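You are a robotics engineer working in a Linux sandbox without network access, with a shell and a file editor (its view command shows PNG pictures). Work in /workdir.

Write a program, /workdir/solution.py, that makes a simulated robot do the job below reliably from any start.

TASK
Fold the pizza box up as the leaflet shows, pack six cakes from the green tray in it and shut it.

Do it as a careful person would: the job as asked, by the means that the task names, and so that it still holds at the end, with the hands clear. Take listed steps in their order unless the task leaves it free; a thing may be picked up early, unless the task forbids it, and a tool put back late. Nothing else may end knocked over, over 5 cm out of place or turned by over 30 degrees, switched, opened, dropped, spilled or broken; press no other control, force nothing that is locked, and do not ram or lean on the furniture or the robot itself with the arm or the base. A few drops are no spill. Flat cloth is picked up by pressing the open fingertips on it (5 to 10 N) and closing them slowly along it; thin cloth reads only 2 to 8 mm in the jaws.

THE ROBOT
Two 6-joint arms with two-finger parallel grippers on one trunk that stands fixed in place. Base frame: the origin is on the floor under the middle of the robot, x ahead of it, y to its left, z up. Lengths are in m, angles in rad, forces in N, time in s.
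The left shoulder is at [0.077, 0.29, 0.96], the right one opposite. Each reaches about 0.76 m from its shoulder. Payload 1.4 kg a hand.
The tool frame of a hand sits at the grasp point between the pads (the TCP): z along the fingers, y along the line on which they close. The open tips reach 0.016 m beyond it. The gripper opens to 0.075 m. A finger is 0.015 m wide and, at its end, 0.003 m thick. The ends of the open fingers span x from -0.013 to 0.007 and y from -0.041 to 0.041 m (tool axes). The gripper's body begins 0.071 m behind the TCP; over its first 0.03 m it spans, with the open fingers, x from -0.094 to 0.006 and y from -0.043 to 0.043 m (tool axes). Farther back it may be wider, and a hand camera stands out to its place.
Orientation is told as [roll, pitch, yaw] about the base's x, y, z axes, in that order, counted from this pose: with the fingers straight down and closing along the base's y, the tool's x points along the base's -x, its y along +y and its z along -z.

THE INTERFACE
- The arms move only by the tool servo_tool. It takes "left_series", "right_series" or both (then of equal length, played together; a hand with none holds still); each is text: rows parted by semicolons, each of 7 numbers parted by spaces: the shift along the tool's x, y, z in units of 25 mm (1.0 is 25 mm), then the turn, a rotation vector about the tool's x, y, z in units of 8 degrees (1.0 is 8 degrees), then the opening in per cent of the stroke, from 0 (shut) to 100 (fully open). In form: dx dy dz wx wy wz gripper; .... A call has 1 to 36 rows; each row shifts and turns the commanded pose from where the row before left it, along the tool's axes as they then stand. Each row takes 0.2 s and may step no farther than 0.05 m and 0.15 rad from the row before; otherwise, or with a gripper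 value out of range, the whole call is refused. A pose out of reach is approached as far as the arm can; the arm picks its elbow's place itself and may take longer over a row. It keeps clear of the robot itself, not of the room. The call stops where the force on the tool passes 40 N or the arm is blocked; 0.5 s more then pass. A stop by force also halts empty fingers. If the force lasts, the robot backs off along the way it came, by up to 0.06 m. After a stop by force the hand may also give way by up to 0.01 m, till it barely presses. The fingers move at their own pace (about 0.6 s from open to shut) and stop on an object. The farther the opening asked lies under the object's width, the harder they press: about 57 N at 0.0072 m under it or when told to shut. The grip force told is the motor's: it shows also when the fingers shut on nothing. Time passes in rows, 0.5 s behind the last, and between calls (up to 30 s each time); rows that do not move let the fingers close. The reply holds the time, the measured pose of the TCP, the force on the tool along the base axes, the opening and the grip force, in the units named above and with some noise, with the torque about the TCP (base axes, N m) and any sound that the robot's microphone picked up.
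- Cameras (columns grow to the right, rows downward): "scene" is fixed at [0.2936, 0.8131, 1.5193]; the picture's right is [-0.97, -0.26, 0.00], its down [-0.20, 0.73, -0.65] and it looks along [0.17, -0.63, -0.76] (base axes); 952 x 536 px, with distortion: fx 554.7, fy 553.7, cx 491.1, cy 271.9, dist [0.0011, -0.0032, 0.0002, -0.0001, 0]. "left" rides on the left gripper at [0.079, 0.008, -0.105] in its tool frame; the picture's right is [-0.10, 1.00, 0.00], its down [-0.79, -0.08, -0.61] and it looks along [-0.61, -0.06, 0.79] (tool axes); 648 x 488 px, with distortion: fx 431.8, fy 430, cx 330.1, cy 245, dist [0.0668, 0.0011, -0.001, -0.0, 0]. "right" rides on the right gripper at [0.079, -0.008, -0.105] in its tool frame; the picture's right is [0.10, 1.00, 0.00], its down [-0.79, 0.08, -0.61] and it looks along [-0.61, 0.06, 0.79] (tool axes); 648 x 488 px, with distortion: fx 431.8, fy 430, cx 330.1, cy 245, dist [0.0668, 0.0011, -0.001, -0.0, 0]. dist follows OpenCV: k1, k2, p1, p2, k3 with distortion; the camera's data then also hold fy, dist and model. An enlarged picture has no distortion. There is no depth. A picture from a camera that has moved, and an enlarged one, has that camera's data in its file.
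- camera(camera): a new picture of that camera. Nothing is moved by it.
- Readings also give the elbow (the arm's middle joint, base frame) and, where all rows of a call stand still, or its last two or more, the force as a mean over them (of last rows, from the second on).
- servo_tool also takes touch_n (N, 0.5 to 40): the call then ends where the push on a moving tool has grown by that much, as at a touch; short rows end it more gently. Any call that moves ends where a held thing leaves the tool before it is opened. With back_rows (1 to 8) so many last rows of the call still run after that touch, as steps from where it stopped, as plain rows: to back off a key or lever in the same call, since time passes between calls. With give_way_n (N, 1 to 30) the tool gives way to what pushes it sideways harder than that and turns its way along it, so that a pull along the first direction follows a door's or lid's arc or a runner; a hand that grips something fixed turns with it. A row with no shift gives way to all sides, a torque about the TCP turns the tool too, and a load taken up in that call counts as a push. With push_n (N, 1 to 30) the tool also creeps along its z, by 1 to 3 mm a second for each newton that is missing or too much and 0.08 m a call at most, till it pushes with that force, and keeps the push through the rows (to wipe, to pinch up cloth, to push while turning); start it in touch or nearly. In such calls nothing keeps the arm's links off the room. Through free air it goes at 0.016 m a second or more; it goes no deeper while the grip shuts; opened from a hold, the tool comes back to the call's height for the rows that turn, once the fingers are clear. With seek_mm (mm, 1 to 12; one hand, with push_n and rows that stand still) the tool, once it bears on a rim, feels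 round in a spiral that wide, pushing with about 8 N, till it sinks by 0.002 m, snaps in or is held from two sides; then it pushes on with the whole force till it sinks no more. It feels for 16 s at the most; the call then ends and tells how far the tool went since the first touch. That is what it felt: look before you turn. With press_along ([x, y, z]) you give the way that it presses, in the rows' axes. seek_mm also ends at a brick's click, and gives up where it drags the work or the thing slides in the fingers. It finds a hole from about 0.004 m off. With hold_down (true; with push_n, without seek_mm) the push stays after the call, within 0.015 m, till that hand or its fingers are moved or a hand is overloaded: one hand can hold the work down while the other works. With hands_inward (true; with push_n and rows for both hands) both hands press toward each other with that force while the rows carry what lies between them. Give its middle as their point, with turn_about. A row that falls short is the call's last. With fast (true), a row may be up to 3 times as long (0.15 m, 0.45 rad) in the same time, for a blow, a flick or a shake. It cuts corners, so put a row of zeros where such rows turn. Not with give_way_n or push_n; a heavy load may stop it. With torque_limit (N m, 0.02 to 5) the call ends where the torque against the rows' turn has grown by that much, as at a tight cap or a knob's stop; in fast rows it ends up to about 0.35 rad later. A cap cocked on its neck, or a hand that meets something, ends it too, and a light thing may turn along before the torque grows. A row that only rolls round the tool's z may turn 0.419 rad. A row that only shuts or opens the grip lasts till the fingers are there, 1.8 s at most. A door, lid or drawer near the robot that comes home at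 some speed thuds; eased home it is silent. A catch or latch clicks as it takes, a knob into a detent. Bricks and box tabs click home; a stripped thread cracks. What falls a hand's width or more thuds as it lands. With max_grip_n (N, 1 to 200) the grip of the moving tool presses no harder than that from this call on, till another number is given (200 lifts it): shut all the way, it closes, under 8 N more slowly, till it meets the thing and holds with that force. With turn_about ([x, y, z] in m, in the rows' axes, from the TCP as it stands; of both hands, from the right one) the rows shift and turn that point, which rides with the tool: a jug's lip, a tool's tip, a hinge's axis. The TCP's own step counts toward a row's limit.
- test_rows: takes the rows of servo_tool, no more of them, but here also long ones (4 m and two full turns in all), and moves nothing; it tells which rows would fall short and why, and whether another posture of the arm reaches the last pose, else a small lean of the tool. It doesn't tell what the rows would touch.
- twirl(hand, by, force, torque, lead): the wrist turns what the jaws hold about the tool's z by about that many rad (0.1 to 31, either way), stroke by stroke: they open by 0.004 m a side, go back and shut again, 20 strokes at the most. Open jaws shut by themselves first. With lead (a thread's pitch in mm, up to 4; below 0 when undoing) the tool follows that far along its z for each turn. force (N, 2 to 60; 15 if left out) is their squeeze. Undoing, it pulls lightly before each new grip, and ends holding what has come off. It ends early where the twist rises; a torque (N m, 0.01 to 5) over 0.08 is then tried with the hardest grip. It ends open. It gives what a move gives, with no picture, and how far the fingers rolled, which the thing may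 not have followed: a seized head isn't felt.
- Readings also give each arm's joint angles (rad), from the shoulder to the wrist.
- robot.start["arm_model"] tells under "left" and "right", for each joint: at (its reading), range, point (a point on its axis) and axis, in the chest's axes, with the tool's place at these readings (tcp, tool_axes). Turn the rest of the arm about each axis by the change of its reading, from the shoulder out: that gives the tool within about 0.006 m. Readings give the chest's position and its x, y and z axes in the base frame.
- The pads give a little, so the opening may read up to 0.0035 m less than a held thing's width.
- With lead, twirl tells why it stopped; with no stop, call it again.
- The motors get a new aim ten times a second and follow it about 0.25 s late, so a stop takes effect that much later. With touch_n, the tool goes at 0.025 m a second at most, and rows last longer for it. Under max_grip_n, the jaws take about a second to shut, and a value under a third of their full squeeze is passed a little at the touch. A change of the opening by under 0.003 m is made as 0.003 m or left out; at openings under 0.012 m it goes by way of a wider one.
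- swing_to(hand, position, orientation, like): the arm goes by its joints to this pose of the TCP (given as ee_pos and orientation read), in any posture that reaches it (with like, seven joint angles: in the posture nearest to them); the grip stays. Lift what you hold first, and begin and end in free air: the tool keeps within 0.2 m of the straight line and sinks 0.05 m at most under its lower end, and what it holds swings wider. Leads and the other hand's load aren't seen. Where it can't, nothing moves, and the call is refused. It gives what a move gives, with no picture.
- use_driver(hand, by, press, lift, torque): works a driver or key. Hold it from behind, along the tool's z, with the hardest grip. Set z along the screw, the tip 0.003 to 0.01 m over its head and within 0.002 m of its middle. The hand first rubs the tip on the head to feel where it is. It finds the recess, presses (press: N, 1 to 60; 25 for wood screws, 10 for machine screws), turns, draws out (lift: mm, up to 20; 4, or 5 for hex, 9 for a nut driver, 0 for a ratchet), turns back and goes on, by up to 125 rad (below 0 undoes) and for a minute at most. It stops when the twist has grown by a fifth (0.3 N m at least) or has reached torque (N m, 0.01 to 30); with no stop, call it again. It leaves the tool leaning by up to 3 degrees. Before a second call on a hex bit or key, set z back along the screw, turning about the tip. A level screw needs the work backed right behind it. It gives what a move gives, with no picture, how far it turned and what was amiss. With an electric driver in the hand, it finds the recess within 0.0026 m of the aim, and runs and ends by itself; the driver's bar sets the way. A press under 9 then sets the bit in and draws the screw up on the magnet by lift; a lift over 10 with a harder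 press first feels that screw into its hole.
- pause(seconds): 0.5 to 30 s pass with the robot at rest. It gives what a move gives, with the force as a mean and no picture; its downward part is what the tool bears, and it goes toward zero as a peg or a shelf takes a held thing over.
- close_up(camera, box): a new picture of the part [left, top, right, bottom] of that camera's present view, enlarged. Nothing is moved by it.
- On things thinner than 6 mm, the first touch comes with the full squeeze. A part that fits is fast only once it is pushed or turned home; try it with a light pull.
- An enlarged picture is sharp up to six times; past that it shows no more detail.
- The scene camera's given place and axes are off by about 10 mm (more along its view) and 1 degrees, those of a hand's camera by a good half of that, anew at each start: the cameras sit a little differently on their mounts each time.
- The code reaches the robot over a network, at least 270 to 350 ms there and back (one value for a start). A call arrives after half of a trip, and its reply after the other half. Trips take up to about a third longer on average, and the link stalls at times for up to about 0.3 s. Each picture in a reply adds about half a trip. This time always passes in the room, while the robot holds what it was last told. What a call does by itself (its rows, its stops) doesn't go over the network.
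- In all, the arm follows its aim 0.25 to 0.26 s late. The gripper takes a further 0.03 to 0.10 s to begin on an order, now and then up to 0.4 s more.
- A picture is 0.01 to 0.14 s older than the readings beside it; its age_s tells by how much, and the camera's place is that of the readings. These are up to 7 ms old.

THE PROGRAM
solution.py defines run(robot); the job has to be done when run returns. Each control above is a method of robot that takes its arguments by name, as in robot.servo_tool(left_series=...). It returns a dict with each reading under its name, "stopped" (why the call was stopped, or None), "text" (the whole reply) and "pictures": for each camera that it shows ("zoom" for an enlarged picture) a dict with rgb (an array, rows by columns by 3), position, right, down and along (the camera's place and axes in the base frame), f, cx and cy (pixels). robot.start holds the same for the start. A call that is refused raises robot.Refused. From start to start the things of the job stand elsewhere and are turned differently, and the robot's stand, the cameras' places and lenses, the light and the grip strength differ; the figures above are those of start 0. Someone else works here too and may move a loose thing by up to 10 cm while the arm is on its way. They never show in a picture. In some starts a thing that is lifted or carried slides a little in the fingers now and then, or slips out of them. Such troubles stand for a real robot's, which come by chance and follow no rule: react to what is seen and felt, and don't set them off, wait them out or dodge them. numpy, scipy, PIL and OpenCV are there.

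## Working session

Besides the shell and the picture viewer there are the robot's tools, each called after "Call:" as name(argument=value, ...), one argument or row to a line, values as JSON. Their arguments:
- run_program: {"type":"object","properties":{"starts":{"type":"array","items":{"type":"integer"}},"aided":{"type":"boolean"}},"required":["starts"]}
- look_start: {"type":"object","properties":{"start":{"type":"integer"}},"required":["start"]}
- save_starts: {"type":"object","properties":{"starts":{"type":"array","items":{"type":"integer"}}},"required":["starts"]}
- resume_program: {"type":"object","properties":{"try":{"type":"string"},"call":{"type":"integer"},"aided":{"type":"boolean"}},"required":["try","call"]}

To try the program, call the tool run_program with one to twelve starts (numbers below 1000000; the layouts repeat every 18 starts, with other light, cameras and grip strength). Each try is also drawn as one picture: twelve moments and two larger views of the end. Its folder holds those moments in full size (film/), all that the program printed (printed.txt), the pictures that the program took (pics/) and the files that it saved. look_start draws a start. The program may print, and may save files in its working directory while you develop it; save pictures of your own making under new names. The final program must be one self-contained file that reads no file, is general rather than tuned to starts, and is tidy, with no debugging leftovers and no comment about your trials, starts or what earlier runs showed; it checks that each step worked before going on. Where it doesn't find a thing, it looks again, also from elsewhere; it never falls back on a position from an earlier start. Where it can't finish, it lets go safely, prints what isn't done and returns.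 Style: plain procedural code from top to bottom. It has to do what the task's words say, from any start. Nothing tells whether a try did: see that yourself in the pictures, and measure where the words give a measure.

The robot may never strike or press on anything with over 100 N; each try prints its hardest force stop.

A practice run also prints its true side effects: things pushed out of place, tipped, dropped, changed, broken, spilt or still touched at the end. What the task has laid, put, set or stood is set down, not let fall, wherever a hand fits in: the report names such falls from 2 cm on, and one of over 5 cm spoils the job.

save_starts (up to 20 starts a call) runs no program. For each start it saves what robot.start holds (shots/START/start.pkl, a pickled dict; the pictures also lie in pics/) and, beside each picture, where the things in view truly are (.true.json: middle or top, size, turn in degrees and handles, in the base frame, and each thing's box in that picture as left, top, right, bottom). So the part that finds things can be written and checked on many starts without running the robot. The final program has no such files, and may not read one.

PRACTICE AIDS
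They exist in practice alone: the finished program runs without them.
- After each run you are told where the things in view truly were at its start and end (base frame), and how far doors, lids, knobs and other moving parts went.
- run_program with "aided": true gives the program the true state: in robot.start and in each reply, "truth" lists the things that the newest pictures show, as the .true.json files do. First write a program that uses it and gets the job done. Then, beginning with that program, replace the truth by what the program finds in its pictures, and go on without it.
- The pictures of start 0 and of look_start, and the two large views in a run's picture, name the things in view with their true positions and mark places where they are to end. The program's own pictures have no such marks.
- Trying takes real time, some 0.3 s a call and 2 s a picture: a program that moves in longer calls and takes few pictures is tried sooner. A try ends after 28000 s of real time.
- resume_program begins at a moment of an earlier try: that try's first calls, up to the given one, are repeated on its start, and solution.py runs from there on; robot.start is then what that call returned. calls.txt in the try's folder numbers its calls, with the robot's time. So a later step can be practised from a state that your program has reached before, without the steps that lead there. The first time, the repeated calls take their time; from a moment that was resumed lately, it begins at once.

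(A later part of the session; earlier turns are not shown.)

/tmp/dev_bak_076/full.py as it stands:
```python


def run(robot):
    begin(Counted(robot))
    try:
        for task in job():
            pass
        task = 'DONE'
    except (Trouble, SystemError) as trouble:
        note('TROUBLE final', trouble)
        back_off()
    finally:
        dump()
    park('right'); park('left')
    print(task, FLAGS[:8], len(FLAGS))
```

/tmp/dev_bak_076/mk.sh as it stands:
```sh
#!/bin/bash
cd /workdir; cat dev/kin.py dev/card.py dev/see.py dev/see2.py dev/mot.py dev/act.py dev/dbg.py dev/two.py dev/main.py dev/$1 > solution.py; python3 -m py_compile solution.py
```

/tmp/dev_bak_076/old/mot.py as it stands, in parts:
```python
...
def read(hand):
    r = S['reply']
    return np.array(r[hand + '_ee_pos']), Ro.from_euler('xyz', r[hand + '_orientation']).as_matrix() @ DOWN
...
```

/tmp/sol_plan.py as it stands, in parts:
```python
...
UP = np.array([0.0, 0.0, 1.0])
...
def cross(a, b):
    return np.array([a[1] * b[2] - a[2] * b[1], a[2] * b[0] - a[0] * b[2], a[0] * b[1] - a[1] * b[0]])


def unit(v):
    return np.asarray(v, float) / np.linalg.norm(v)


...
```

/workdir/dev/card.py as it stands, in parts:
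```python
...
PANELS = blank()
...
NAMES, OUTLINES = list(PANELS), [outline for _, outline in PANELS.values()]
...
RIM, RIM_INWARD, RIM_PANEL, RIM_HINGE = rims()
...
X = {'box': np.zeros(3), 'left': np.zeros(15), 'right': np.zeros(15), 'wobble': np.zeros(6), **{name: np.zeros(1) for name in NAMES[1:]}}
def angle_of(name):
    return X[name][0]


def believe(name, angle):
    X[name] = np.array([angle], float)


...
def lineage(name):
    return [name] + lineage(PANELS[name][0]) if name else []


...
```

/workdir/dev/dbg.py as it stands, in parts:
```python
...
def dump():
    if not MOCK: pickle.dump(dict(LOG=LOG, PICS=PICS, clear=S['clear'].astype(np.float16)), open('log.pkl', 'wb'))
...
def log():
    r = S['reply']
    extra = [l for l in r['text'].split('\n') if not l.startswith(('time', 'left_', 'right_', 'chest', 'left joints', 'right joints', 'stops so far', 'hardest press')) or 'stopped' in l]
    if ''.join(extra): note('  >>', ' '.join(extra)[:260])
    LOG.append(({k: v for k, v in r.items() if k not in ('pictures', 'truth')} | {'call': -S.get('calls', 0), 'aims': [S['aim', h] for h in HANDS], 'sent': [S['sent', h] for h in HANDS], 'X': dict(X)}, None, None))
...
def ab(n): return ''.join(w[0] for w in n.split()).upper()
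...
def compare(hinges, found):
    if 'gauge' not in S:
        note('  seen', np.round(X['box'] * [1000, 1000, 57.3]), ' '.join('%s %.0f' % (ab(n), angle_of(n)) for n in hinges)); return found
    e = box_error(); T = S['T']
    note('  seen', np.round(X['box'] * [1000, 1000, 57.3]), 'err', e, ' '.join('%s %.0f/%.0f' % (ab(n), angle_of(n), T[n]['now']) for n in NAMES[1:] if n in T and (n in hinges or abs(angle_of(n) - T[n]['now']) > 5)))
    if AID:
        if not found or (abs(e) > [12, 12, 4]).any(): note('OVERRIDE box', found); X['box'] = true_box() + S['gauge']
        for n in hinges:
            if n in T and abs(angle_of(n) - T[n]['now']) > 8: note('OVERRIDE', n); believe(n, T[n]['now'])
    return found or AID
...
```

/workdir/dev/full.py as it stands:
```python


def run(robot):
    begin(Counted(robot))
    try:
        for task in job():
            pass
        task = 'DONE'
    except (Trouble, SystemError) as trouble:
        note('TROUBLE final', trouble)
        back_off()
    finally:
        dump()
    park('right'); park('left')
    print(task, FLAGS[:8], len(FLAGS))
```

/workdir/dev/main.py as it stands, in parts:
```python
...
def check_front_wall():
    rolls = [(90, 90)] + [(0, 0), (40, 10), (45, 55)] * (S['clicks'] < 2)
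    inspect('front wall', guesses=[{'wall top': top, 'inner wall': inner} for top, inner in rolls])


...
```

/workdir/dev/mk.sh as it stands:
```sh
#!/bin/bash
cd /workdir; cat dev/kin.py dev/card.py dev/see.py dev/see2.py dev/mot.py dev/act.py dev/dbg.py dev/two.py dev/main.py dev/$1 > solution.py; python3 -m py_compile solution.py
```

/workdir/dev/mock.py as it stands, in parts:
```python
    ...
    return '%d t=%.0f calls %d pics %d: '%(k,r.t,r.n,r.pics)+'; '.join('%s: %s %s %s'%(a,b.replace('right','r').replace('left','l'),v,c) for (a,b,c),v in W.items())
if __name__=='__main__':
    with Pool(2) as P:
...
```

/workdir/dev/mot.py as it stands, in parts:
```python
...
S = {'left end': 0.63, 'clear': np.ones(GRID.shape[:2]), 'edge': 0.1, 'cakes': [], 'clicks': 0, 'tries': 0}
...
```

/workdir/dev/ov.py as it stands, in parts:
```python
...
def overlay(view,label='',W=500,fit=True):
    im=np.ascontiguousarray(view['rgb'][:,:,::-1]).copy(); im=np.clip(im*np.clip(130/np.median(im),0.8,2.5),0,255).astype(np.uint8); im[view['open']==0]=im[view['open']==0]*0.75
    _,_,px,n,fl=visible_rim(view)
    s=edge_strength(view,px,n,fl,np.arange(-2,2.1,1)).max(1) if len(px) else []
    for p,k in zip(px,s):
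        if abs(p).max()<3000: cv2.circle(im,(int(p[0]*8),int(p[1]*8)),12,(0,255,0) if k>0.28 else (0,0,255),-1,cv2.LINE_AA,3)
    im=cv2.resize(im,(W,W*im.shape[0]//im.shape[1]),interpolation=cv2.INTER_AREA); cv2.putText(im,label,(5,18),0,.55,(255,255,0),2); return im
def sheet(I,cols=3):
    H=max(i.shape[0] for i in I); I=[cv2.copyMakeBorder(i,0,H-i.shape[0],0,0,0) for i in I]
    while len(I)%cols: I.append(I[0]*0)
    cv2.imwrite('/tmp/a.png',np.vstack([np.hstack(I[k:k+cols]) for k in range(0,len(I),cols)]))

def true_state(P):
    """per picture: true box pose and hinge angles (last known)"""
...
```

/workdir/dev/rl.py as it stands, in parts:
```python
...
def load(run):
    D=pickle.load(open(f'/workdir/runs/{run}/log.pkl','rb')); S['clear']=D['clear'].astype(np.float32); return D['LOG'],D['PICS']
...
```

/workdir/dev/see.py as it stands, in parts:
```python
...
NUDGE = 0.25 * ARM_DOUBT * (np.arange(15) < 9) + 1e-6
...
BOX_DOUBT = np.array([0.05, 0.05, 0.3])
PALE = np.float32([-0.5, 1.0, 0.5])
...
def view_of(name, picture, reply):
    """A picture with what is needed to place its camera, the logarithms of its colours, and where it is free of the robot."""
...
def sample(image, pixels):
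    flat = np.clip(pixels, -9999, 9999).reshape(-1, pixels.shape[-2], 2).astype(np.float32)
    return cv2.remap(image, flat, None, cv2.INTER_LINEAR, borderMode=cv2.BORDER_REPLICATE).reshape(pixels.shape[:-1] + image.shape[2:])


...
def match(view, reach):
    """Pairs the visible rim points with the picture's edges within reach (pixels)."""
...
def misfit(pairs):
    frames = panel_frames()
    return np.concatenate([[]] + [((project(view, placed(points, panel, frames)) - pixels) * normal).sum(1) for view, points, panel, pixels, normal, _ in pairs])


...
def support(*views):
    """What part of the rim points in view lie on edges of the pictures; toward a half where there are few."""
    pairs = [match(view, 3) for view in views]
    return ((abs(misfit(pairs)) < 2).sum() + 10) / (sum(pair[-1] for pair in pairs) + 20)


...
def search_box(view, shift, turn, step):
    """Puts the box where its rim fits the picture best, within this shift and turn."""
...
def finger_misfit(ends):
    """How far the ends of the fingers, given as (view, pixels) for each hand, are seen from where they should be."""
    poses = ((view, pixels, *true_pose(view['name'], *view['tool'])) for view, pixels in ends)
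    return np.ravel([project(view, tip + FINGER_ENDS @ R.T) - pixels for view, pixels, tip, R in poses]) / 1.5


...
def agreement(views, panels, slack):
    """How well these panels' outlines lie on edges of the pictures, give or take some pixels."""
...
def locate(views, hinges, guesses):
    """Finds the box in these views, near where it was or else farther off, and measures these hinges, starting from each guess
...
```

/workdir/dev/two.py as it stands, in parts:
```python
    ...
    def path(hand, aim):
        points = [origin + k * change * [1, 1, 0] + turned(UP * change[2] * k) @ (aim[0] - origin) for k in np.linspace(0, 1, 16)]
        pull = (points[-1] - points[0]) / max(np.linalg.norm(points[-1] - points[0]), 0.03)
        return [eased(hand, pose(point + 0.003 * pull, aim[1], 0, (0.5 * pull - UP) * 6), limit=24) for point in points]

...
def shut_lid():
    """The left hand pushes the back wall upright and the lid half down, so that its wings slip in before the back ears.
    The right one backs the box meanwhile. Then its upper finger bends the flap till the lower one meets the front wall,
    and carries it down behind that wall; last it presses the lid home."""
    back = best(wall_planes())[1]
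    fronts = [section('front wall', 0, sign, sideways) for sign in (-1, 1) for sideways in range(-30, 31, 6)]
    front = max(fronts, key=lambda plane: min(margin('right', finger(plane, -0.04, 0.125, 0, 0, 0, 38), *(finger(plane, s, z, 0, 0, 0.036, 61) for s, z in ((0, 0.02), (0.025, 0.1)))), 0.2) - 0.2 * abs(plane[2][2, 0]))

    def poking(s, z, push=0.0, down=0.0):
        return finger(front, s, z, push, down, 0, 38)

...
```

```bash
cd /workdir; for k in 13 0 1 8 9 14; do echo "--- $k"; awk '/=== rolling over the front wall try 0/{f=1} f{print} /seen/{if(f)exit}' runs/076_start$k/dbg.txt | grep -v -E '^  (look|locate)' | sed -e 's/ t=[0-9]*//' -e 's/roll //' -e 's/  */ /g' | cut -c1-125; done
```

```text
--- 13
=== rolling over the front wall try 0 call 297 real 801 cpu 65
plan 0.38 right [0.0, 1.0, 42.0] room32/118 m0.30 | hold [ 0 40] lean30 m0.83 apart71 card15 F-18
30 [40 90] F[3 0] WT=3 FW=74 NFE=87 FFE=85
30 [ 3 98] F[4 0] IW=6 WT=8 FW=91 NFE=91 FFE=91
30 [-11 93] F[8 2] IW=13 WT=16 FW=93 NFE=112 FFE=102 NS=82
30 [-27 81] F[6 3] WT=38
30 [-35 63] F[4 5] WT=62 NFE=106 FFE=107 FS=82
30 [10 90] F[-3 0] IW=4 WT=38 FW=76 NFE=87 FFE=87
30 [-20 78] F[5 2] IW=6 WT=46 FW=91 NFE=95 FFE=96
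36 [-28 62] F[5 6] IW=15 WT=60 NFE=99 FFE=99
54 [-25 41] F[-3 5] WT=67 IW=50 NFE=94 FFE=94 NS=86 FS=86
55 [-26 5] F[-3 0] FW=88 IW=54 WT=88 NFE=90 FFE=90 NS=89 FS=89
42 [-25 2] F[2 3] box 390,223,8/0 
 >> stopped in row 4 (right hand): the held thing left the tool; the commanded pose is now the measured one
26 [-12 3] F[0 3] IW=71 FW=90 WT=89
 >> stopped in row 4 (right hand): the held thing left the tool; the commanded pose is now the measured one
15 [0 3] F[2 1] box 390,224,9/0 IW=104 WT=70
shut box 391,224,9/0 IW=110 | [-30 -88 13] d[ 0 -10 -6] r[-2 0 -1] F[ 1 -1 -1] g9
plan 0.00 right [] room18/218 m0.67 | hold [ 70 -77] lean15 m0.52 apart57 card19 F-18
 >> heard: click, click
slipped clicks 2 box 390,226,8/0 IW=92 WT=88
locate ('front wall',) [0.86]
 seen [390. 222. 8.] err [ 6.6 -0.5 -0.5] FW 88/89 WT 75/88 IW 100/91 FBE 0/-12 NBE 0/-23
--- 0
=== rolling over the front wall try 0 call 336 real 909 cpu 75
plan 0.39 right [0.0, 1.0, 42.0] room42/155 m0.28 | hold [50 40] lean15 m0.86 apart57 card18 F-18
30 [38 93] F[2 0] FW=71 NFE=87 FFE=80
30 [ 0 99] F[1 0] IW=4 WT=4 FW=90 NFE=90 FFE=92
30 [-15 95] F[6 1] IW=12 WT=14 FW=92 NFE=108 FFE=98
30 [-30 85] F[2 3] IW=13 WT=33 FS=67 NFE=114 FFE=106
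30 [-37 66] F[5 6] WT=59 FS=77 NFE=111 FFE=116
30 [12 87] F[-3 0] IW=3 WT=34 FW=72 NFE=87 FFE=85
30 [-21 79] F[2 4] IW=5 WT=41 FW=90 FS=79 NFE=93 FFE=96
36 [-28 63] F[4 6] IW=12 WT=63 FS=84 NFE=100 FFE=101
54 [-28 55] F[-2 9] IW=32 FS=85
54 [-28 52] F[ 0 10] IW=36 NFE=97 FFE=100
41 [-33 23] F[1 4] IW=72 FW=88 WT=68 NFE=89 FS=87 FFE=89
26 [-21 19] F[-1 6] IW=91 FW=90 WT=65 NFE=92 FFE=92
15 [-10 18] F[-1 4] IW=104 WT=66
shut IW=117 WT=63 NFE=90 FFE=90 | [ -2 -81 21] d[-2 -3 2] r[-1 0 0] F[0 0 3] g8
plan 0.00 right [] room51/123 m0.56 | hold [ 70 -77] lean33 m0.17 apart77 card12 F-18
slipped clicks 0 box 395,219,7/0 IW=95 WT=74 FS=88
 >> heard: click, click
slipped clicks 2 IW=99 WT=80
locate ('front wall',) [0.87]
 seen [382. 227. 8.] err [ 4.4 -1.8 0.8] FW 88/90 WT 63/80 IW 108/99 FS 66/89 FBE 0/-9 NBE 0/-24
--- 1
=== rolling over the front wall try 0 call 309 real 790 cpu 62
plan 0.38 right [-0.03, 1.0, 36.0] room65/152 m0.31 | hold [ 0 20] lean30 m0.78 apart70 card15 F-18
30 [38 95] F[2 2] FW=70 FS=81 NFE=85
30 [ -2 101] F[ 4 -1] IW=4 WT=5 FW=90 NFE=90
30 [-18 98] F[5 1] IW=11 WT=13 FW=92 NFE=105 FFE=104
30 [-34 88] F[5 5] IW=13 WT=35 NFE=107 FFE=106
30 [-44 72] F[3 5] IW=16 WT=56
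30 [10 91] F[-2 0] IW=6 WT=34 NFE=86 FW=71
30 [-22 79] F[4 3] IW=7 WT=41 NFE=96 FW=91 FFE=96
37 [-26 70] F[3 8] IW=14 WT=53 NFE=100 FFE=100
55 [-26 60] F[ 0 13] WT=46 IW=47 NFE=98 FFE=98
54 [-26 57] F[ 0 12] WT=48 IW=50 FS=83 NS=83
42 [-34 19] F[-2 3] NFE=89 IW=91 FW=88 WT=54 NS=86 FS=86 FFE=89
 >> stopped in row 4 (right hand): the held thing left the tool; the commanded pose is now the measured one
26 [-23 15] F[-1 0] box 415,221,18/0 IW=106
 >> stopped in row 4 (right hand): the held thing left the tool; the commanded pose is now the measured one
15 [-13 12] F[-1 -1] FW=90 IW=119 NS=88 FS=88
shut box 415,221,19/0 IW=121 WT=58 | [-32 -78 16] d[-2 0 -3] r[0 0 0] F[3 3 0] g8
plan 0.00 right [] room74/158 m0.71 | hold [ 70 -77] lean30 m0.30 apart67 card19 F-18
slipped clicks 0 IW=100 WT=72
slipped clicks 0 box 414,220,19/0 IW=109 WT=70
slipped clicks 0 box 414,218,20/0 
slipped clicks 0 box 414,219,20/0 
locate ('front wall',) [0.71 0.64 0.59 0.8 ]
 seen [427. 221. 22.] err [16.1 3.7 0.8] FW 53/52 NS 81/88 FFE 90/84 FBE 0/-10 NBE 0/-26
--- 8
=== rolling over the front wall try 0 call 321 real 879 cpu 66
plan 0.38 right [-0.03, 1.0, 48.0] room39/98 m0.24 | hold [ 0 40] lean15 m0.97 apart53 card19 F-18
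30 [35 96] F[2 0] NFE=86 FW=72 FFE=85
30 [ -3 102] F[5 0] IW=5 WT=6 NFE=91 FW=91 FFE=91
30 [-20 98] F[4 4] IW=13 WT=15 NFE=108 FW=93 NS=80 FFE=106
30 [-36 85] F[6 5] WT=38
30 [-33 69] F[3 6] WT=57 FFE=109
30 [12 85] F[-3 -1] IW=3 WT=32 NFE=86 FW=72 FFE=86
30 [-21 78] F[4 4] IW=5 WT=43 NFE=98 FW=91 FFE=97
36 [-27 72] F[3 7] IW=15 WT=49 NFE=99 FS=81 FFE=99
54 [-32 60] F[0 9] WT=45 IW=46 NFE=98 NS=82 FFE=98
55 [-42 40] F[-4 6] NFE=93 IW=79 WT=39 FS=83 FFE=93
 >> stopped in row 4 (right hand): the held thing left the tool; the commanded pose is now the measured one
43 [-35 26] F[0 5] box 398,294,20/0 NFE=89 IW=96 FW=88 WT=42 NS=85 FS=85 FFE=89
 >> stopped in row 4 (right hand): the held thing left the tool; the commanded pose is now the measured one
26 [-25 16] F[2 3] box 399,295,20/0 IW=110 WT=48 NS=87 FS=87
14 [-13 11] F[-3 0] FW=90 IW=121 WT=52
shut WT=58 | [-34 -78 16] d[-4 0 -3] r[0 1 0] F[-1 0 3] g9
plan 0.00 right [] room61/40 m0.29 | hold [ 45 -77] lean21 m0.29 apart58 card11 F-18
slipped clicks 0 WT=71 IW=101 NS=88 FS=88
 >> heard: click, click
slipped clicks 2 WT=81 IW=98
locate ('front wall',) [0.84]
 seen [405. 294. 21.] err [ 8.5 -0. 0.6] FW 88/90 WT 75/81 FS 77/89 FBE 0/-11 NBE 0/-18
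--- 9
=== rolling over the front wall try 0 call 301 real 761 cpu 70
plan 0.38 right [-0.03, 1.0, 36.0] room34/133 m0.25 | hold [ 0 40] lean30 m0.85 apart71 card15 F-18
30 [38 92] F[2 0] FW=71 NFE=84
30 [-1 99] F[4 0] IW=4 WT=5 NFE=91 FW=91
29 [-18 95] F[2 2] IW=10 WT=13 FW=95 NFE=116
30 [-33 86] F[6 3] IW=13 WT=31 NFE=122 NS=76
30 [-43 73] F[1 6] WT=51 FW=96
30 [12 91] F[-2 0] IW=3 WT=28 NFE=85 FW=75
30 [-22 82] F[4 2] IW=5 WT=37 NFE=103 FW=93 FS=75
37 [-24 69] F[5 7] IW=9 WT=50 NFE=111
54 [-24 65] F[-1 12] WT=56 IW=11 FW=95 NFE=116 FS=77 NS=78
57 [-24 64] F[ 1 16] WT=58
41 [-24 61] F[ 6 18] WT=60 NFE=118 FS=79
27 [-23 60] F[ 6 18] WT=63 NS=80
15 [-23 60] F[ 3 16] WT=64 NFE=120
shut WT=67 IW=9 NFE=118 FFE=118 FS=81 | [-12 -66 63] d[18 12 44] r[ 3 -6 -1] F[-2 -2 8] g4
plan 0.00 right [] room36/184 m0.66 | hold [ 70 -77] lean30 m0.52 apart51 card17 F-18
slipped clicks 0 WT=72 IW=5 FW=93 NS=82
slipped clicks 0 WT=74 FS=83
slipped clicks 0 WT=76 FFE=119 NFE=120 NS=84
slipped clicks 0 WT=78 FS=84
locate ('front wall',) [0.72 0.76 0.72 0.76]
 seen [381. 239. 2.] err [ 8.8 -31.3 1.5] FW 94/54 WT 1/44 FS 72/79 FFE 90/80 NFE 90/83 FBE 0/-8 NBE 0/-12
--- 14
=== rolling over the front wall try 0 call 288 real 732 cpu 66
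plan 0.38 right [-0.03, 1.0, 36.0] room27/121 m0.27 | hold [ 0 20] lean30 m0.86 apart69 card15 F-18
30 [38 93] F[2 0] FW=70 NFE=86 FS=83
29 [-1 99] F[4 0] IW=4 WT=4 NFE=90 FW=90
29 [-16 96] F[5 2] IW=12 WT=14 NFE=99 FFE=101
29 [-33 86] F[5 3] IW=13 WT=35 NFE=103 FW=92 FFE=106
30 [-39 66] F[4 6] WT=60 FFE=104
30 [15 88] F[-3 0] IW=3 WT=33 NFE=86 FW=69
30 [-18 78] F[1 2] IW=4 WT=42 NFE=94 FW=90
37 [-27 66] F[3 6] IW=11 WT=59 NFE=100 FW=91 FFE=100
55 [-28 56] F[-2 10] WT=64 IW=28 FS=85 NS=85
55 [-28 52] F[-1 9] NFE=98 IW=37 FFE=96
42 [-32 17] F[0 4] NFE=90 IW=49 FW=88 WT=97 NS=90 FS=90 FFE=90
26 [-22 13] F[-2 6] IW=62
17 [-14 14] F[-1 5] IW=94 FW=90 WT=74 NS=89
shut box 392,232,13/0 IW=110 WT=70 FS=88 | [-32 -78 16] d[-2 0 -3] r[0 0 0] F[1 1 0] g8
plan 0.00 right [] room36/36 m0.69 | hold [ 45 -77] lean21 m0.28 apart73 card16 F-18
slipped clicks 0 box 392,231,13/0 IW=108
slipped clicks 0 box 392,230,13/0 IW=102
slipped clicks 0 box 393,231,13/0 IW=106
slipped clicks 0 box 394,231,13/0 IW=101
locate ('front wall',) [0.78 0.63 0.68 0.85]
 seen [398. 221. 13.] err [ 5.8 -2.4 0.3] FW 57/52 WT 40/51 IW 73/65 FFE 90/83 NFE 90/84 FBE 0/-17 NBE 0/-8
```

```bash
cd /workdir; cat > dev/mkset.py <<'E'
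"""python3 dev/mkset.py runs... -> /tmp/set/*.pkl, one inspection each"""
import os
exec(open('/workdir/dev/ov.py').read())
os.makedirs('/tmp/set',exist_ok=True); n=0
for run in sum((sorted(glob.glob('/workdir/runs/%s*'%r)) for r in sys.argv[1:]),[]):
    run=run.split('/')[-1]
    try:
        run_=[d for d in glob.glob('/workdir/runs/'+run)][0]; D=pickle.load(open(run_+'/log.pkl','rb'))
        F=[f for f in sorted(glob.glob(run_+'/pics/*.png'),key=lambda f:int(f.split('/')[-1].split('_')[0])) if not f.split('/')[-1].startswith('000')][-len(D['PICS']):]
        P=[(name,r,St,Xs,f) for f,(name,r,St,Xs) in zip(F,D['PICS'])]; T=true_state(P)
    except Exception as e: print(run,e); continue
    i=0; k=0
    while i<len(P):
        by=P[i][1].get('by',{})
        kind='inspect' if 'inspect' in by else 'look' if 'look' in by else None
        if not kind or 'gauge' not in P[i][2]: i+=1; continue
        j=i+1
        if j<len(P) and kind in P[j][1]['by'] and P[j][0]!=P[i][0] and P[j][1]['call']-P[i][1]['call']<6: j+=1
        name,r,St,Xs,f=P[j-1]
        pickle.dump(dict(kind=kind,pics=[(p[0],{k:v for k,v in p[1].items() if k not in('truth','text')},p[4]) for p in P[i:j]],S=St,X=Xs,box=T[j-1][0],A=T[j-1][1],by=by,run=run),open('/tmp/set/%s_%s_%03d.pkl'%(kind[0],run,i),'wb'))
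        i=j; k+=1
    print(run,k,end='; ')
E
python3 dev/mkset.py 073 074 075 076; echo; ls /tmp/set | grep -c ^i;  ls /tmp/set | grep -c ^l
```

```text
073_start0 0; 073_start1 0; 073_start11 0; 073_start14 0; 073_start15 0; 073_start16 0; 073_start17 0; 073_start2 0; 073_start4 0; 073_start7 0; 073_start8 0; 073_start9 0; 074_start13 0; 074_start3 0; 074_start6 0; 075_start13 [Errno 2] No such file or directory: '/workdir/runs/075_start13/log.pkl'
076_start0 58; 076_start1 36; 076_start13 56; 076_start14 34; 076_start17 16; 076_start3 26; 076_start8 59; 076_start9 36; 
163
158
```

```bash
cd /workdir; cat > dev/ev.py <<'E'
"""python3 dev/ev.py PATCHFILE [pattern] [-v]: runs locate on the logged inspections"""
import sys,glob,os,time
os.environ['OMP_NUM_THREADS']='1'
exec(open('/workdir/dev/ov.py').read())
from multiprocessing import Pool
cv2.setNumThreads(1)
def note(*a): pass
if len(sys.argv)>1 and sys.argv[1]!='-': exec(open(sys.argv[1]).read() if os.path.exists(sys.argv[1]) else sys.argv[1])
def setup(f):
    C=pickle.load(open(f,'rb')); S.update(C['S']); X.update(C['X']); by=C['by'].get('inspect',{}); hinges=list(by.get('hinges',())); guesses=by.get('guesses',({},))
    rs=np.random.RandomState(int(f[-7:-4]))
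    for n,a in C['A'].items():
        if n not in hinges and abs(angle_of(n)-a)>10 and n not in guesses[0]: believe(n,a+3*rs.randn())
    if len(hinges)==1 and hinges[0].endswith('side') and C['A'][hinges[0]]>20:
        for e in ('front','back'): hinges.append(hinges[0].replace('side',e+' ear')); believe(hinges[-1],-20)
    views=[]
    for name,r,p in C['pics']:
        c={k:np.array(v) if isinstance(v,list) else v for k,v in json.load(open(p.replace('.png','.json'))).items()}; c['rgb']=cv2.imread(p)[:,:,::-1].copy()
        views.append(view_of(name,c,r))
    return C,views,hinges,guesses
def one(f):
    C,views,hinges,guesses=setup(f); t=time.process_time()
    found=locate(views,hinges,guesses)
    e=(X['box']-S['gauge']-C['box'])*[1000,1000,57.3]
    return f[11:-4],found,e,{n:(angle_of(n),C['A'][n]) for n in [*hinges,*guesses[0]] if n in C['A']},time.process_time()-t,len(views),support(*views)
if __name__=='__main__':
    F=sorted(glob.glob('/tmp/set/i_%s*.pkl'%(sys.argv[2] if len(sys.argv)>2 else '')))
    with Pool(2) as P: R=P.map(one,F,4)
    pickle.dump(R,open('/tmp/ev.pkl','wb'))
    E=np.array([r[2] for r in R if r[5]==2]); print(len(R),'box mean',E.mean(0).round(1),'sd',E.std(0).round(1),'p95',np.percentile(abs(E),95,axis=0).round(1),'cpu %.1f'%np.mean([r[4] for r in R]),'lost',sum(not r[1] for r in R))
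    H={}
    for r in R:
        for n,(a,b) in r[3].items(): H.setdefault(ab(n)+('+' if b>25 else ''),[]).append(a-b)
    print(' '.join('%s %.0f±%.0f'%(n,np.median(v),np.percentile(abs(v-np.median(v)),85)) for n,v in H.items()))
    for r in R:
        bad=['%s %.0f/%.0f'%(ab(n),a,b) for n,(a,b) in r[3].items() if abs(a-b)>(20 if n in('wall top','inner wall') else 10)]
        if bad or (abs(r[2])>[12,12,3]).any() or not r[1]: print(' ',r[0],r[2].round(0),*bad,'%.2f'%r[6],end=';')
E
sh dev/mk.sh full.py; time python3 dev/ev.py -
```

```text
163 box mean [ 4.4 -0.7  0.3] sd [4.1 8.1 1.1] p95 [11.6  9.   1.4] cpu 1.1 lost 0
NS 1±1 FS -1±0 NS+ 1±3 NFE 5±108 NBE 1±46 FS+ -2±11 FFE 4±8 FBE 6±6 NFE+ -0±1 FFE+ -1±2 FW 9±62 FW+ -1±10 WT+ -2±40 IW+ 16±40 NBE+ 3±1 FBE+ -1±4 BW+ 1±3 L+ -0±3 NW+ 1±3 LF 2±0 BW -1±2 LF+ 3±2 WT -2±1 IW -1±42
  076_start0_044 [ 7. -2.  1.] NFE 36/-34 NBE 8/-34 0.86;  076_start0_127 [-10.  28.  -6.] 0.66;  076_start0_139 [  3.  -6. -10.] 0.64;  076_start0_146 [12.  3.  1.] 0.88;  076_start13_041 [ 5.  0. -1.] NFE 95/-24 0.89;  076_start13_049 [5. 2. 0.] FBE -1/-12 0.91;  076_start13_068 [ 6.  1. -0.] FW 105/8 0.85;  076_start13_086 [13.  1. -0.] 0.79;  076_start13_120 [15.  0.  1.] 0.93;  076_start14_044 [ 2. -1.  0.] FS 26/77 FFE 9/-3 0.88;  076_start14_078 [ 7. -3.  1.] WT 88/41 IW 91/52 0.82;  076_start14_082 [4. 0. 1.] WT 64/41 IW 84/52 0.76;  076_start14_086 [  3. -33.   1.] FW 86/52 WT 29/53 0.77;  076_start17_033 [ 6. -1.  0.] FS 87/8 0.84;  076_start1_042 [ 0. -1.  1.] NFE 92/-34 NBE 30/-34 0.86;  076_start1_046 [ 1. -3.  1.] FS 59/78 FFE 5/-6 FBE 5/-6 0.90;  076_start1_050 [0. 0. 0.] FS 32/84 FFE 3/-11 FBE 2/-11 0.91;  076_start1_081 [16.  7.  1.] 0.79;  076_start1_085 [ 2. -3.  0.] IW 114/30 0.90;  076_start1_089 [16. -3.  1.] FW 36/24 WT 75/36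 IW 103/30 0.87;  076_start1_093 [14.  1.  1.] IW 58/30 0.82;  076_start3_031 [ 5. -1. -0.] NFE 92/-35 NBE 19/-35 0.86;  076_start3_040 [7. 0. 1.] NFE -4/-27 0.89;  076_start3_058 [13.  3.  1.] FW 79/8 0.83;  076_start3_062 [ 9.  2. -0.] FW 77/7 0.81;  076_start3_070 [ 8.  3. -0.] FW 78/7 0.83;  076_start8_121 [13.  2.  0.] 0.89;  076_start8_130 [-10. -17.   2.] 0.71;  076_start9_080 [  9. -31.   1.] FW 94/54 WT 1/44 0.75;  076_start9_084 [ -1. -35.  -2.] FW 83/27 IW 62/2 0.80;  076_start9_088 [  1. -44.   1.] FW 95/13 WT 65/41 IW 44/1 0.75;  076_start9_092 [ -0. -55.  -0.] FW 67/13 WT 3/40 0.72;
real	1m37.922s
user	3m4.709s
sys	0m2.188s
```

```bash
cd /workdir; cat > /tmp/p1.py <<'E'
W=0.5; NK=1.0; SLACK=3; BEAM=3
_vr=visible_rim
def visible_rim(view, panels=None):
    return _vr(view, panels or view.get('panels', NAMES))
def solve(pairs, priors, scale=1.5, ends=()):
    centre, doubt = (np.concatenate([np.broadcast_to(prior[k], X[name].shape) for name, prior in priors.items()]) for k in (0, 1))
    cuts = np.cumsum([len(X[name]) for name in priors])[:-1]
    def residual(x):
        X.update(zip(priors, np.split(centre + x * doubt, cuts)))
        error = misfit(pairs) / scale
        return np.concatenate([W * np.sign(error) * np.sqrt(np.log1p(error ** 2)), x, finger_misfit(ends)])
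    residual(least_squares(residual, (np.concatenate([X[name] for name in priors]) - centre) / doubt, max_nfev=12, xtol=1e-4).x)

def but(hinges):
    return [name for name in NAMES if not set(lineage(name)) & set(hinges)]

def fit(views, hinges, doubt, reaches=(10, 6, 3)):
    priors = {'box': (X['box'], doubt), **{view['name']: (S['calibrated', view['name']], NUDGE*NK) for view in views}, **{name: (X[name], 10.0) for name in hinges}}
    for reach in reaches:
        solve([match(view, reach) for view in views], priors, max(1.2, reach / 3))

def likely_angles(views, name, panels):
    outline = PANELS[name][1]
    span = np.ptp(np.vstack([PANELS[other][1] for other in panels if name in lineage(other)]) @ cross(UP, unit(outline[1] - outline[0])))
    angles, scores = np.arange(-45 if name.endswith('ear') else 0, 112, np.degrees(0.004 / max(span,0.04))), []
    for angle in angles:
        believe(name, angle)
        scores.append(agreement(views, panels, SLACK))
    padded = np.pad(scores, 1, constant_values=-np.inf)
    return [(score, {**X, name: np.array([angle])}) for score, angle, a, b in zip(scores, angles, padded, padded[2:]) if score >= max(a, b)]

def supposed(state, function, *arguments):
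    X.update(state)
    return function(*arguments)

def locate(views, hinges, guesses):
    before = dict(X)
    unknown = [*hinges, *guesses[0]]
    known = [dict(view, panels=but(unknown)) for view in views]
    fits = []
    for search, view in itertools.product([(0.024, 0.12, 0.004), (0.14, 0.7, 0.007)], known):
        X.update(before)
        search_box(view, *search)
        fit(known, [], BOX_DOUBT, (16, 10, 6, 3))
        fits.append((support(*known), dict(X)))
        part, state = max(fits, key=lambda option: option[0])
        if part > (0.8 if len(fits) < len(views) else 0.7):
            break
    beam = [{**state, **{name: np.array([angle], float) for name, angle in guess.items()}} for guess in guesses]
    for i, name in enumerate(hinges):
        options = [option for state in beam for option in supposed(state, likely_angles, views, name, but(hinges[i + 1:]))]
        beam = [state for _, state in sorted(options, key=lambda option: -option[0])[:BEAM]]
    fits = []
    for state in beam:
        supposed(state, fit, views, unknown, BOX_DOUBT, (6, 4, 3))
        fits.append((agreement(views, NAMES, 1.5), dict(X)))
    X.update(max(fits, key=lambda option: option[0])[1])
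    part = support(*views)
    return part > 0.42
E
time python3 dev/ev.py /tmp/p1.py
```

```text
163 box mean [3.1 0.  0.3] sd [3.3 5.4 0.8] p95 [8.5 8.7 1.1] cpu 2.4 lost 0
NS 2±1 FS -1±0 NS+ 2±13 NFE 6±58 NBE -0±9 FS+ -1±1 FFE 0±3 FBE 0±3 NFE+ 0±0 FFE+ -0±1 FW 2±11 FW+ -0±5 WT+ 4±29 IW+ 0±23 NBE+ 4±1 FBE+ -0±3 BW+ -1±4 L+ -1±8 NW+ 1±2 LF 106±0 BW 3±2 LF+ -6±7 WT -2±2 IW 6±87
  076_start0_044 [ 2. -0.  1.] NFE 28/-34 NBE 94/-34 0.86;  076_start0_115 [ 5. 19.  1.] 0.71;  076_start0_118 [2. 0. 0.] LF 105/-1 0.86;  076_start0_127 [-12.  27.  -6.] 0.73;  076_start0_146 [13.  1.  1.] 0.90;  076_start13_120 [11.  2. -0.] LF 53/66 0.93;  076_start14_074 [5. 0. 1.] IW 99/65 0.83;  076_start17_037 [ 1.  1. -0.] NS 64/80 0.95;  076_start17_041 [ 1.  1. -0.] NS 63/77 0.94;  076_start17_045 [-1.  2. -0.] NS 64/77 0.96;  076_start17_049 [-1.  2. -0.] NS 64/75 0.95;  076_start1_042 [0. 1. 0.] NFE 31/-34 0.93;  076_start1_059 [-2. -0.  1.] NFE 3/-21 0.88;  076_start1_085 [ 2. -3.  0.] IW 114/30 0.90;  076_start3_031 [ 4. -0. -0.] NFE 36/-35 0.92;  076_start3_066 [ 8. -2.  0.] FW 66/7 0.80;  076_start8_083 [5. 1. 1.] FW 79/90 0.84;  076_start8_109 [ 7.  2. -0.] L 52/40 0.86;  076_start8_118 [14. -5.  0.] 0.93;  076_start8_124 [ 3. 12. -0.] 0.79;  076_start8_130 [ -6. -15.   1.] 0.80;  076_start9_042 [1. 0. 1.] NFE 93/-13 0.89;  076_start9_072 [ 2. -3.  0.] FW 63/9 0.87;  076_start9_080 [ 12. -29.   2.] FW 71/54 WT 81/44 IW 95/2 0.74;  076_start9_084 [ -2. -30.  -1.] FW 77/27 WT 86/46 IW 91/2 0.77;  076_start9_088 [  3. -23.   1.] FW 27/13 WT 76/41 IW 98/1 0.70;  076_start9_092 [  2. -18.   1.] 0.79;
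real	3m22.267s
user	6m35.835s
sys	0m1.912s
```

```bash
cd /workdir; cat > dev/evs.py <<'E'
"""python3 dev/evs.py PATCH cases...: overlays of the estimate"""
import sys
cases=sys.argv[2:]; sys.argv=sys.argv[:2]
exec(open('/workdir/dev/ev.py').read().split("if __name__")[0])
I=[]
for c in cases:
    C,views,hinges,guesses=setup('/tmp/set/i_%s.pkl'%(c if c[0]=='0' and c[3]=='_' and 'start' in c else '076_start'+c))
    locate(views,hinges,guesses); a=agreement(views,NAMES,1.5)
    I+=[overlay(v,c+' '+' '.join('%s %.0f/%.0f'%(ab(n),angle_of(n),C['A'].get(n,0)) for n in hinges),W=640)[:410] for v in views]
    X['box']=C['box']+S['gauge']
    for n,t in C['A'].items(): believe(n,t)
    fit(views,hinges,BOX_DOUBT,(16,10,6,3)); print(c,'est %.1f truth %.1f'%(a,agreement(views,NAMES,1.5)),[round(angle_of(n)) for n in hinges])
sheet(I,2)
E
python3 dev/evs.py /tmp/p1.py 0_044 9_072 17_037 9_080
```

```text
0_044 est 218.3 truth 218.4 [92, -37, -34]
9_072 est 258.2 truth 266.3 [9]
17_037 est 243.6 truth 228.4 [80, -12, -12]
9_080 est 181.1 truth 256.6 [54]
```

View /tmp/a.png

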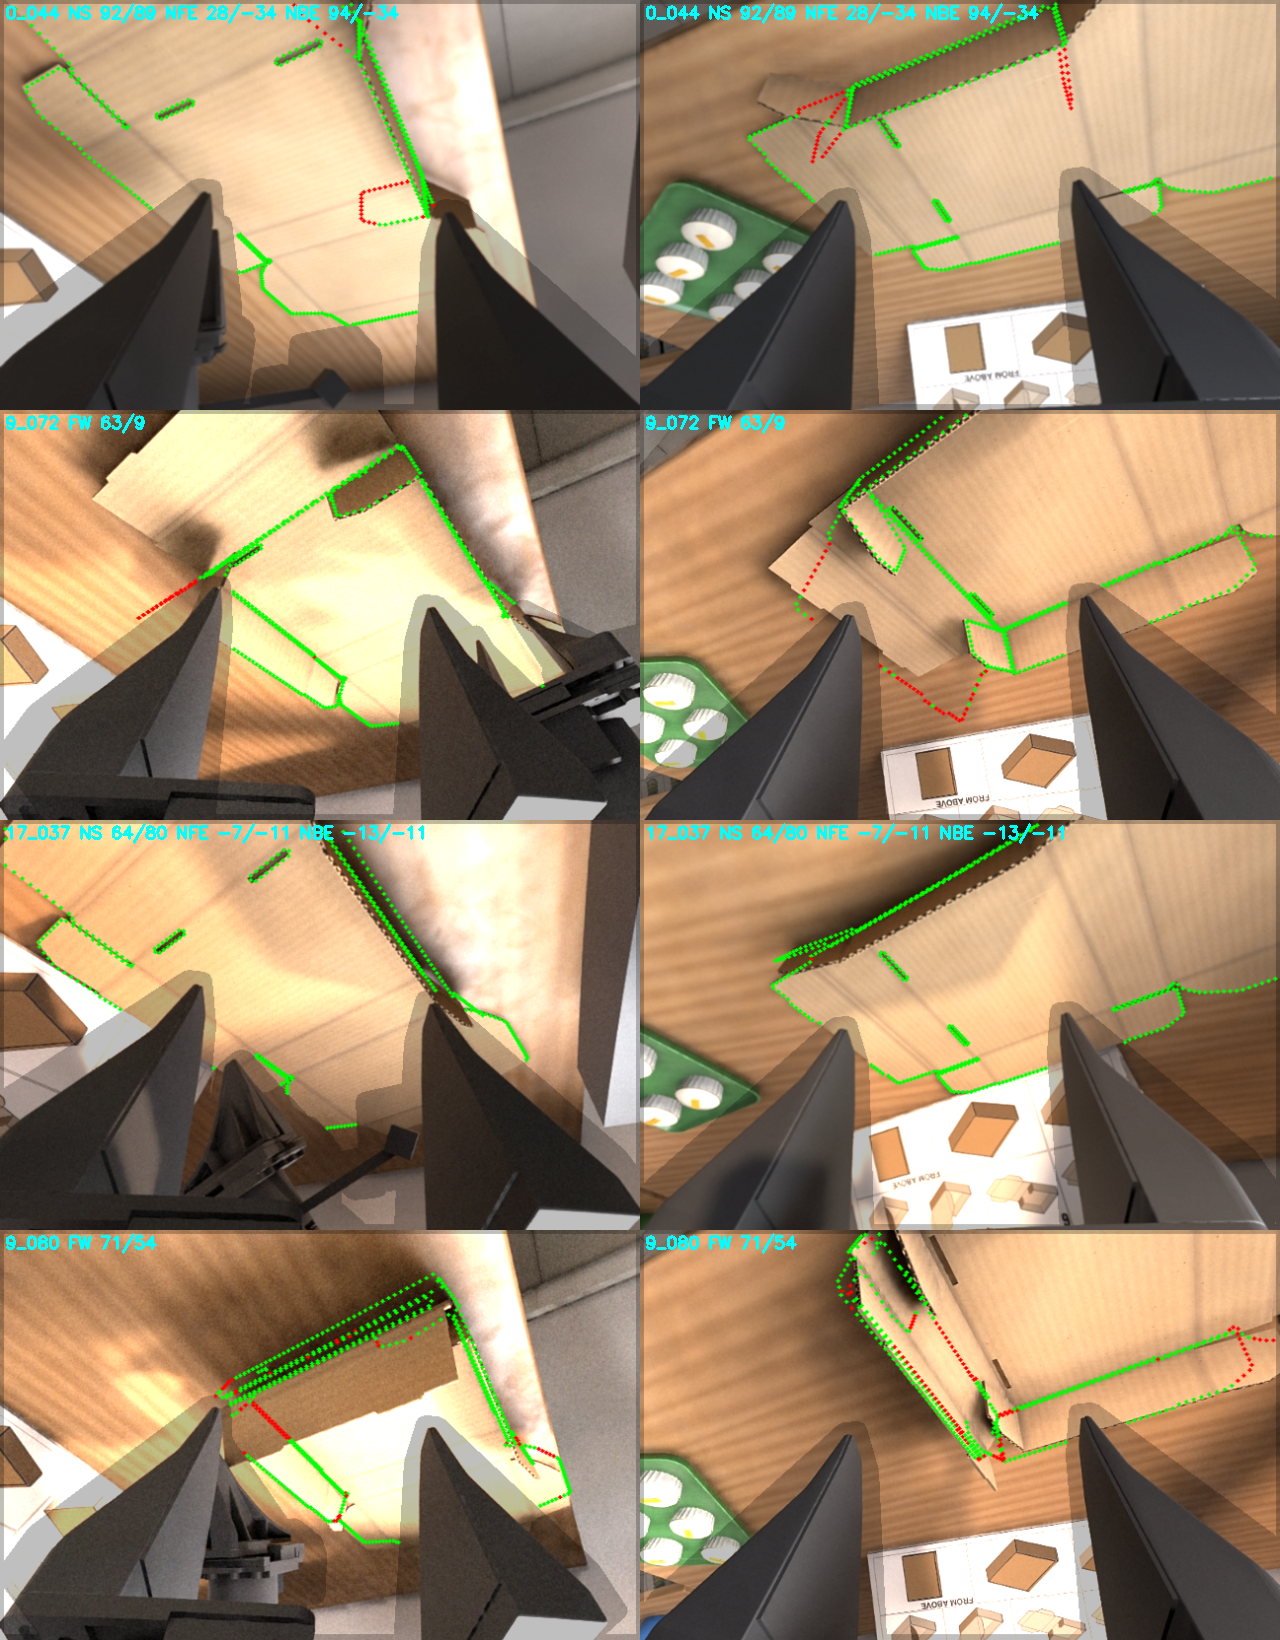

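```bash
cd /workdir; cat > /tmp/st.py <<'E'
import sys; sys.argv=['','/tmp/p1.py']
exec(open('/workdir/dev/ev.py').read().split("if __name__")[0])
def steps(view,pixels,normal,offsets,h=1.5):
    places, along = pixels[:, None] + normal[:, None] * offsets[:, None], normal[:, None, ::-1] * [-2, 2]
    return sum(side * sample(view['logs'], places + side * h * normal[:, None] + k * along) for k in (-1, 0, 1) for side in (-1, 1)) / 3
def one(f):
    C,views,hinges,guesses=setup(f); X['box']=C['box']+S['gauge']
    for n,t in C['A'].items(): believe(n,t)
    fit(views,[],np.array([.005,.005,.01]),(16,10,6,3,3)); out=[]
    state=dict(X); rs=np.random.RandomState(0)
    for off in (0,1):
      for v in views:
        X.update(state)
        if off: X['box']=X['box']+np.array([.015,.015,0])*rs.choice([-1,1],3)+[0,0,.03]
        pts,panel,px,n,flat=visible_rim(v)
        if len(px)<5: continue
        crease=RIM_HINGE[cdist(pts[:,:2],RIM[:,:2]).argmin(1)]>0
        out.append((off,flat,crease,steps(v,px,n,np.arange(-12,12.1,1.5)).astype(np.float16)))
    return out
F=sorted(glob.glob('/tmp/set/i_*.pkl'))[::2]
with Pool(2) as P: R=sum(P.map(one,F,4),[])
pickle.dump(R,open('/tmp/st.pkl','wb'))
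E
python3 /tmp/st.py; cat > /tmp/st2.py <<'E'
import pickle,numpy as np
np.set_printoptions(suppress=True,linewidth=200,precision=1)
R=pickle.load(open('/tmp/st.pkl','rb')); PALE=np.array([-.5,1,.5])
off=np.concatenate([np.full(len(r[1]),r[0]) for r in R])>0; flat=np.concatenate([r[1] for r in R]); cr=np.concatenate([r[2] for r in R]); T=np.concatenate([r[3] for r in R]).astype(np.float32)
def auc(a,b):
    r=np.argsort(np.argsort(np.r_[a,b])); return (r[:len(a)].mean()-(len(a)-1)/2)/len(b)
def old(s,fl): return np.maximum(s@PALE*fl[:,None],np.linalg.norm(s,axis=2)*np.where(fl,.45,.6)[:,None])
N=np.linalg.norm(T,axis=2)
def sharp(k): return T[:,7:10]-(T[:,7-k:10-k]+T[:,7+k:10+k])/2
def sharpmin(k): return old(T[:,7:10],flat)-np.minimum(old(T[:,7-k:10-k],flat),old(T[:,7+k:10+k],flat))
M={'old':old(T[:,7:10],flat).max(1)}
for k in (3,4,5): M['sh%d'%k]=old(sharp(k),flat).max(1); M['min%d'%k]=sharpmin(k).max(1)
O=old(T,flat); bg=np.median(O[:,[0,1,2,3,4,12,13,14,15,16]],1)
for c in (0.01,.02,.04): M['rel%.2f'%c]=M['old']/(bg+c); M['shrel%.2f'%c]=M['sh4']/(bg+c)
K={'flat':flat,'cut':~flat&~cr,'crease':cr}
for n,m in M.items(): print(n,*['%s %.3f'%(k,auc(m[s&~off],m[s&off])) for k,s in K.items()])
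for n,bins in (('sh4',[0,.02,.04,.06,.09,.13,.2,.3,9]),('shrel0.02',[0,.5,1,1.5,2,3,4,6,99])):
  print(n,bins)
  for k,s in K.items():
    a=np.histogram(M[n][s&~off],bins)[0]+1; b=np.histogram(M[n][s&off],bins)[0]+1; print(k,(100*a/a.sum()).round(),np.log(a/a.sum()/b*b.sum()))
E
python3 /tmp/st2.py
```

```text
old flat 0.958 cut 0.891 crease 0.912
sh3 flat 0.942 cut 0.878 crease 0.915
min3 flat 0.956 cut 0.889 crease 0.907
sh4 flat 0.933 cut 0.857 crease 0.893
min4 flat 0.956 cut 0.891 crease 0.907
sh5 flat 0.923 cut 0.841 crease 0.871
min5 flat 0.957 cut 0.892 crease 0.909
rel0.01 flat 0.957 cut 0.901 crease 0.913
shrel0.01 flat 0.936 cut 0.872 crease 0.899
rel0.02 flat 0.959 cut 0.904 crease 0.918
shrel0.02 flat 0.938 cut 0.874 crease 0.902
rel0.04 flat 0.961 cut 0.905 crease 0.921
shrel0.04 flat 0.939 cut 0.875 crease 0.904
sh4 [0, 0.02, 0.04, 0.06, 0.09, 0.13, 0.2, 0.3, 9]
flat [ 0.  1.  2.  4.  5. 12. 19. 55.] [-4.7 -2.9 -1.6 -0.9 -0.1  0.7  1.5  2.6]
cut [ 0.  2.  2.  5.  7. 14. 19. 50.] [-4.4 -2.7 -1.5 -0.6 -0.1  0.5  0.9  1.6]
crease [ 0.  1.  2.  4.  8. 18. 20. 46.] [-5.1 -3.  -1.7 -0.9 -0.2  0.6  1.4  2.1]
shrel0.02 [0, 0.5, 1, 1.5, 2, 3, 4, 6, 99]
flat [ 0.  2.  2.  3.  6.  6. 14. 67.] [-4.4 -2.9 -1.6 -0.9 -0.4  0.4  1.2  2.6]
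cut [ 1.  3.  5.  5. 11. 10. 18. 47.] [-3.9 -2.1 -1.  -0.3  0.1  0.5  1.2  2. ]
crease [ 1.  4.  5.  6. 14. 17. 26. 28.] [-3.7 -2.  -1.1 -0.3  0.5  1.6  2.1  2.5]
```

```bash
cd /workdir; cat /tmp/p1.py > /tmp/p2.py; cat >> /tmp/p2.py <<'E'
MODE='sh'; ZERO=0.1; LO=-2.5; HI=1.5; SIG=3.0
def edge_step(view, pixels, normal, offsets):
    places, along = pixels[:, None] + normal[:, None] * offsets[:, None], normal[:, None, ::-1] * [-2, 2]
    return sum(side * sample(view['logs'], places + side * 1.5 * normal[:, None] + k * along) for k in (-1, 0, 1) for side in (-1, 1)) / 3
def agreement(views, panels, slack):
    total = 0.0
    for view in views:
        _, _, pixels, normal, flat = visible_rim(view, panels)
        if len(pixels):
            step = edge_step(view, pixels, normal, np.arange(-slack - 4.5, slack + 4.6, 1.5))
            mag = lambda step: np.maximum(step @ PALE * flat[:, None], np.linalg.norm(step, axis=2) * np.where(flat, 0.45, 0.6)[:, None])
            if MODE=='sh': s = mag(step[:, 3:-3] - (step[:, :-6] + step[:, 6:]) / 2)
            else: m = mag(step); s = m[:, 3:-3] - np.minimum(m[:, :-6], m[:, 6:])
            odds = np.clip(np.log(np.maximum(s.max(1), 1e-4) / ZERO) * 1.5, LO, HI)
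            total += (odds / np.exp(-0.5 * cdist(pixels, pixels, 'sqeuclidean') / SIG ** 2).sum(1)).sum()
    return total
E
time python3 dev/ev.py /tmp/p2.py
```

```text
163 box mean [3.2 0.  0.3] sd [3.2 5.4 0.7] p95 [8.1 9.  1.1] cpu 3.0 lost 0
NS 1±1 FS -1±0 NS+ 3±1 NFE -1±1 NBE -1±2 FS+ -1±2 FFE 0±3 FBE -0±1 NFE+ 0±0 FFE+ -0±1 FW 1±2 FW+ -0±17 WT+ 3±27 IW+ -2±18 NBE+ 4±2 FBE+ -1±4 BW+ 0±6 L+ 0±8 NW+ 2±1 LF 1±0 BW 0±4 LF+ -1±1 WT -2±0 IW 4±90
  076_start0_115 [ 3. 18.  0.] BW 95/30 L 84/46 FW 74/92 0.73;  076_start0_127 [-12.  27.  -6.] 0.73;  076_start0_146 [13.  1.  1.] 0.90;  076_start13_076 [ 7. -2. -0.] WT 112/88 IW 66/91 0.85;  076_start14_074 [5. 0. 1.] IW 99/65 0.83;  076_start8_115 [ 1.  1. -0.] FW 47/93 0.88;  076_start8_118 [14. -5.  0.] 0.93;  076_start8_124 [ 3. 12. -0.] 0.79;  076_start8_130 [ -6. -15.   1.] 0.80;  076_start9_080 [ 12. -29.   2.] FW 71/54 WT 81/44 IW 95/2 0.74;  076_start9_084 [ -2. -30.  -1.] FW 77/27 WT 86/46 IW 91/2 0.77;  076_start9_088 [  3. -23.   1.] FW 28/13 WT 72/41 IW 101/1 0.69;  076_start9_092 [  3. -18.   0.] 0.74;
real	4m11.396s
user	8m12.099s
sys	0m2.260s
```

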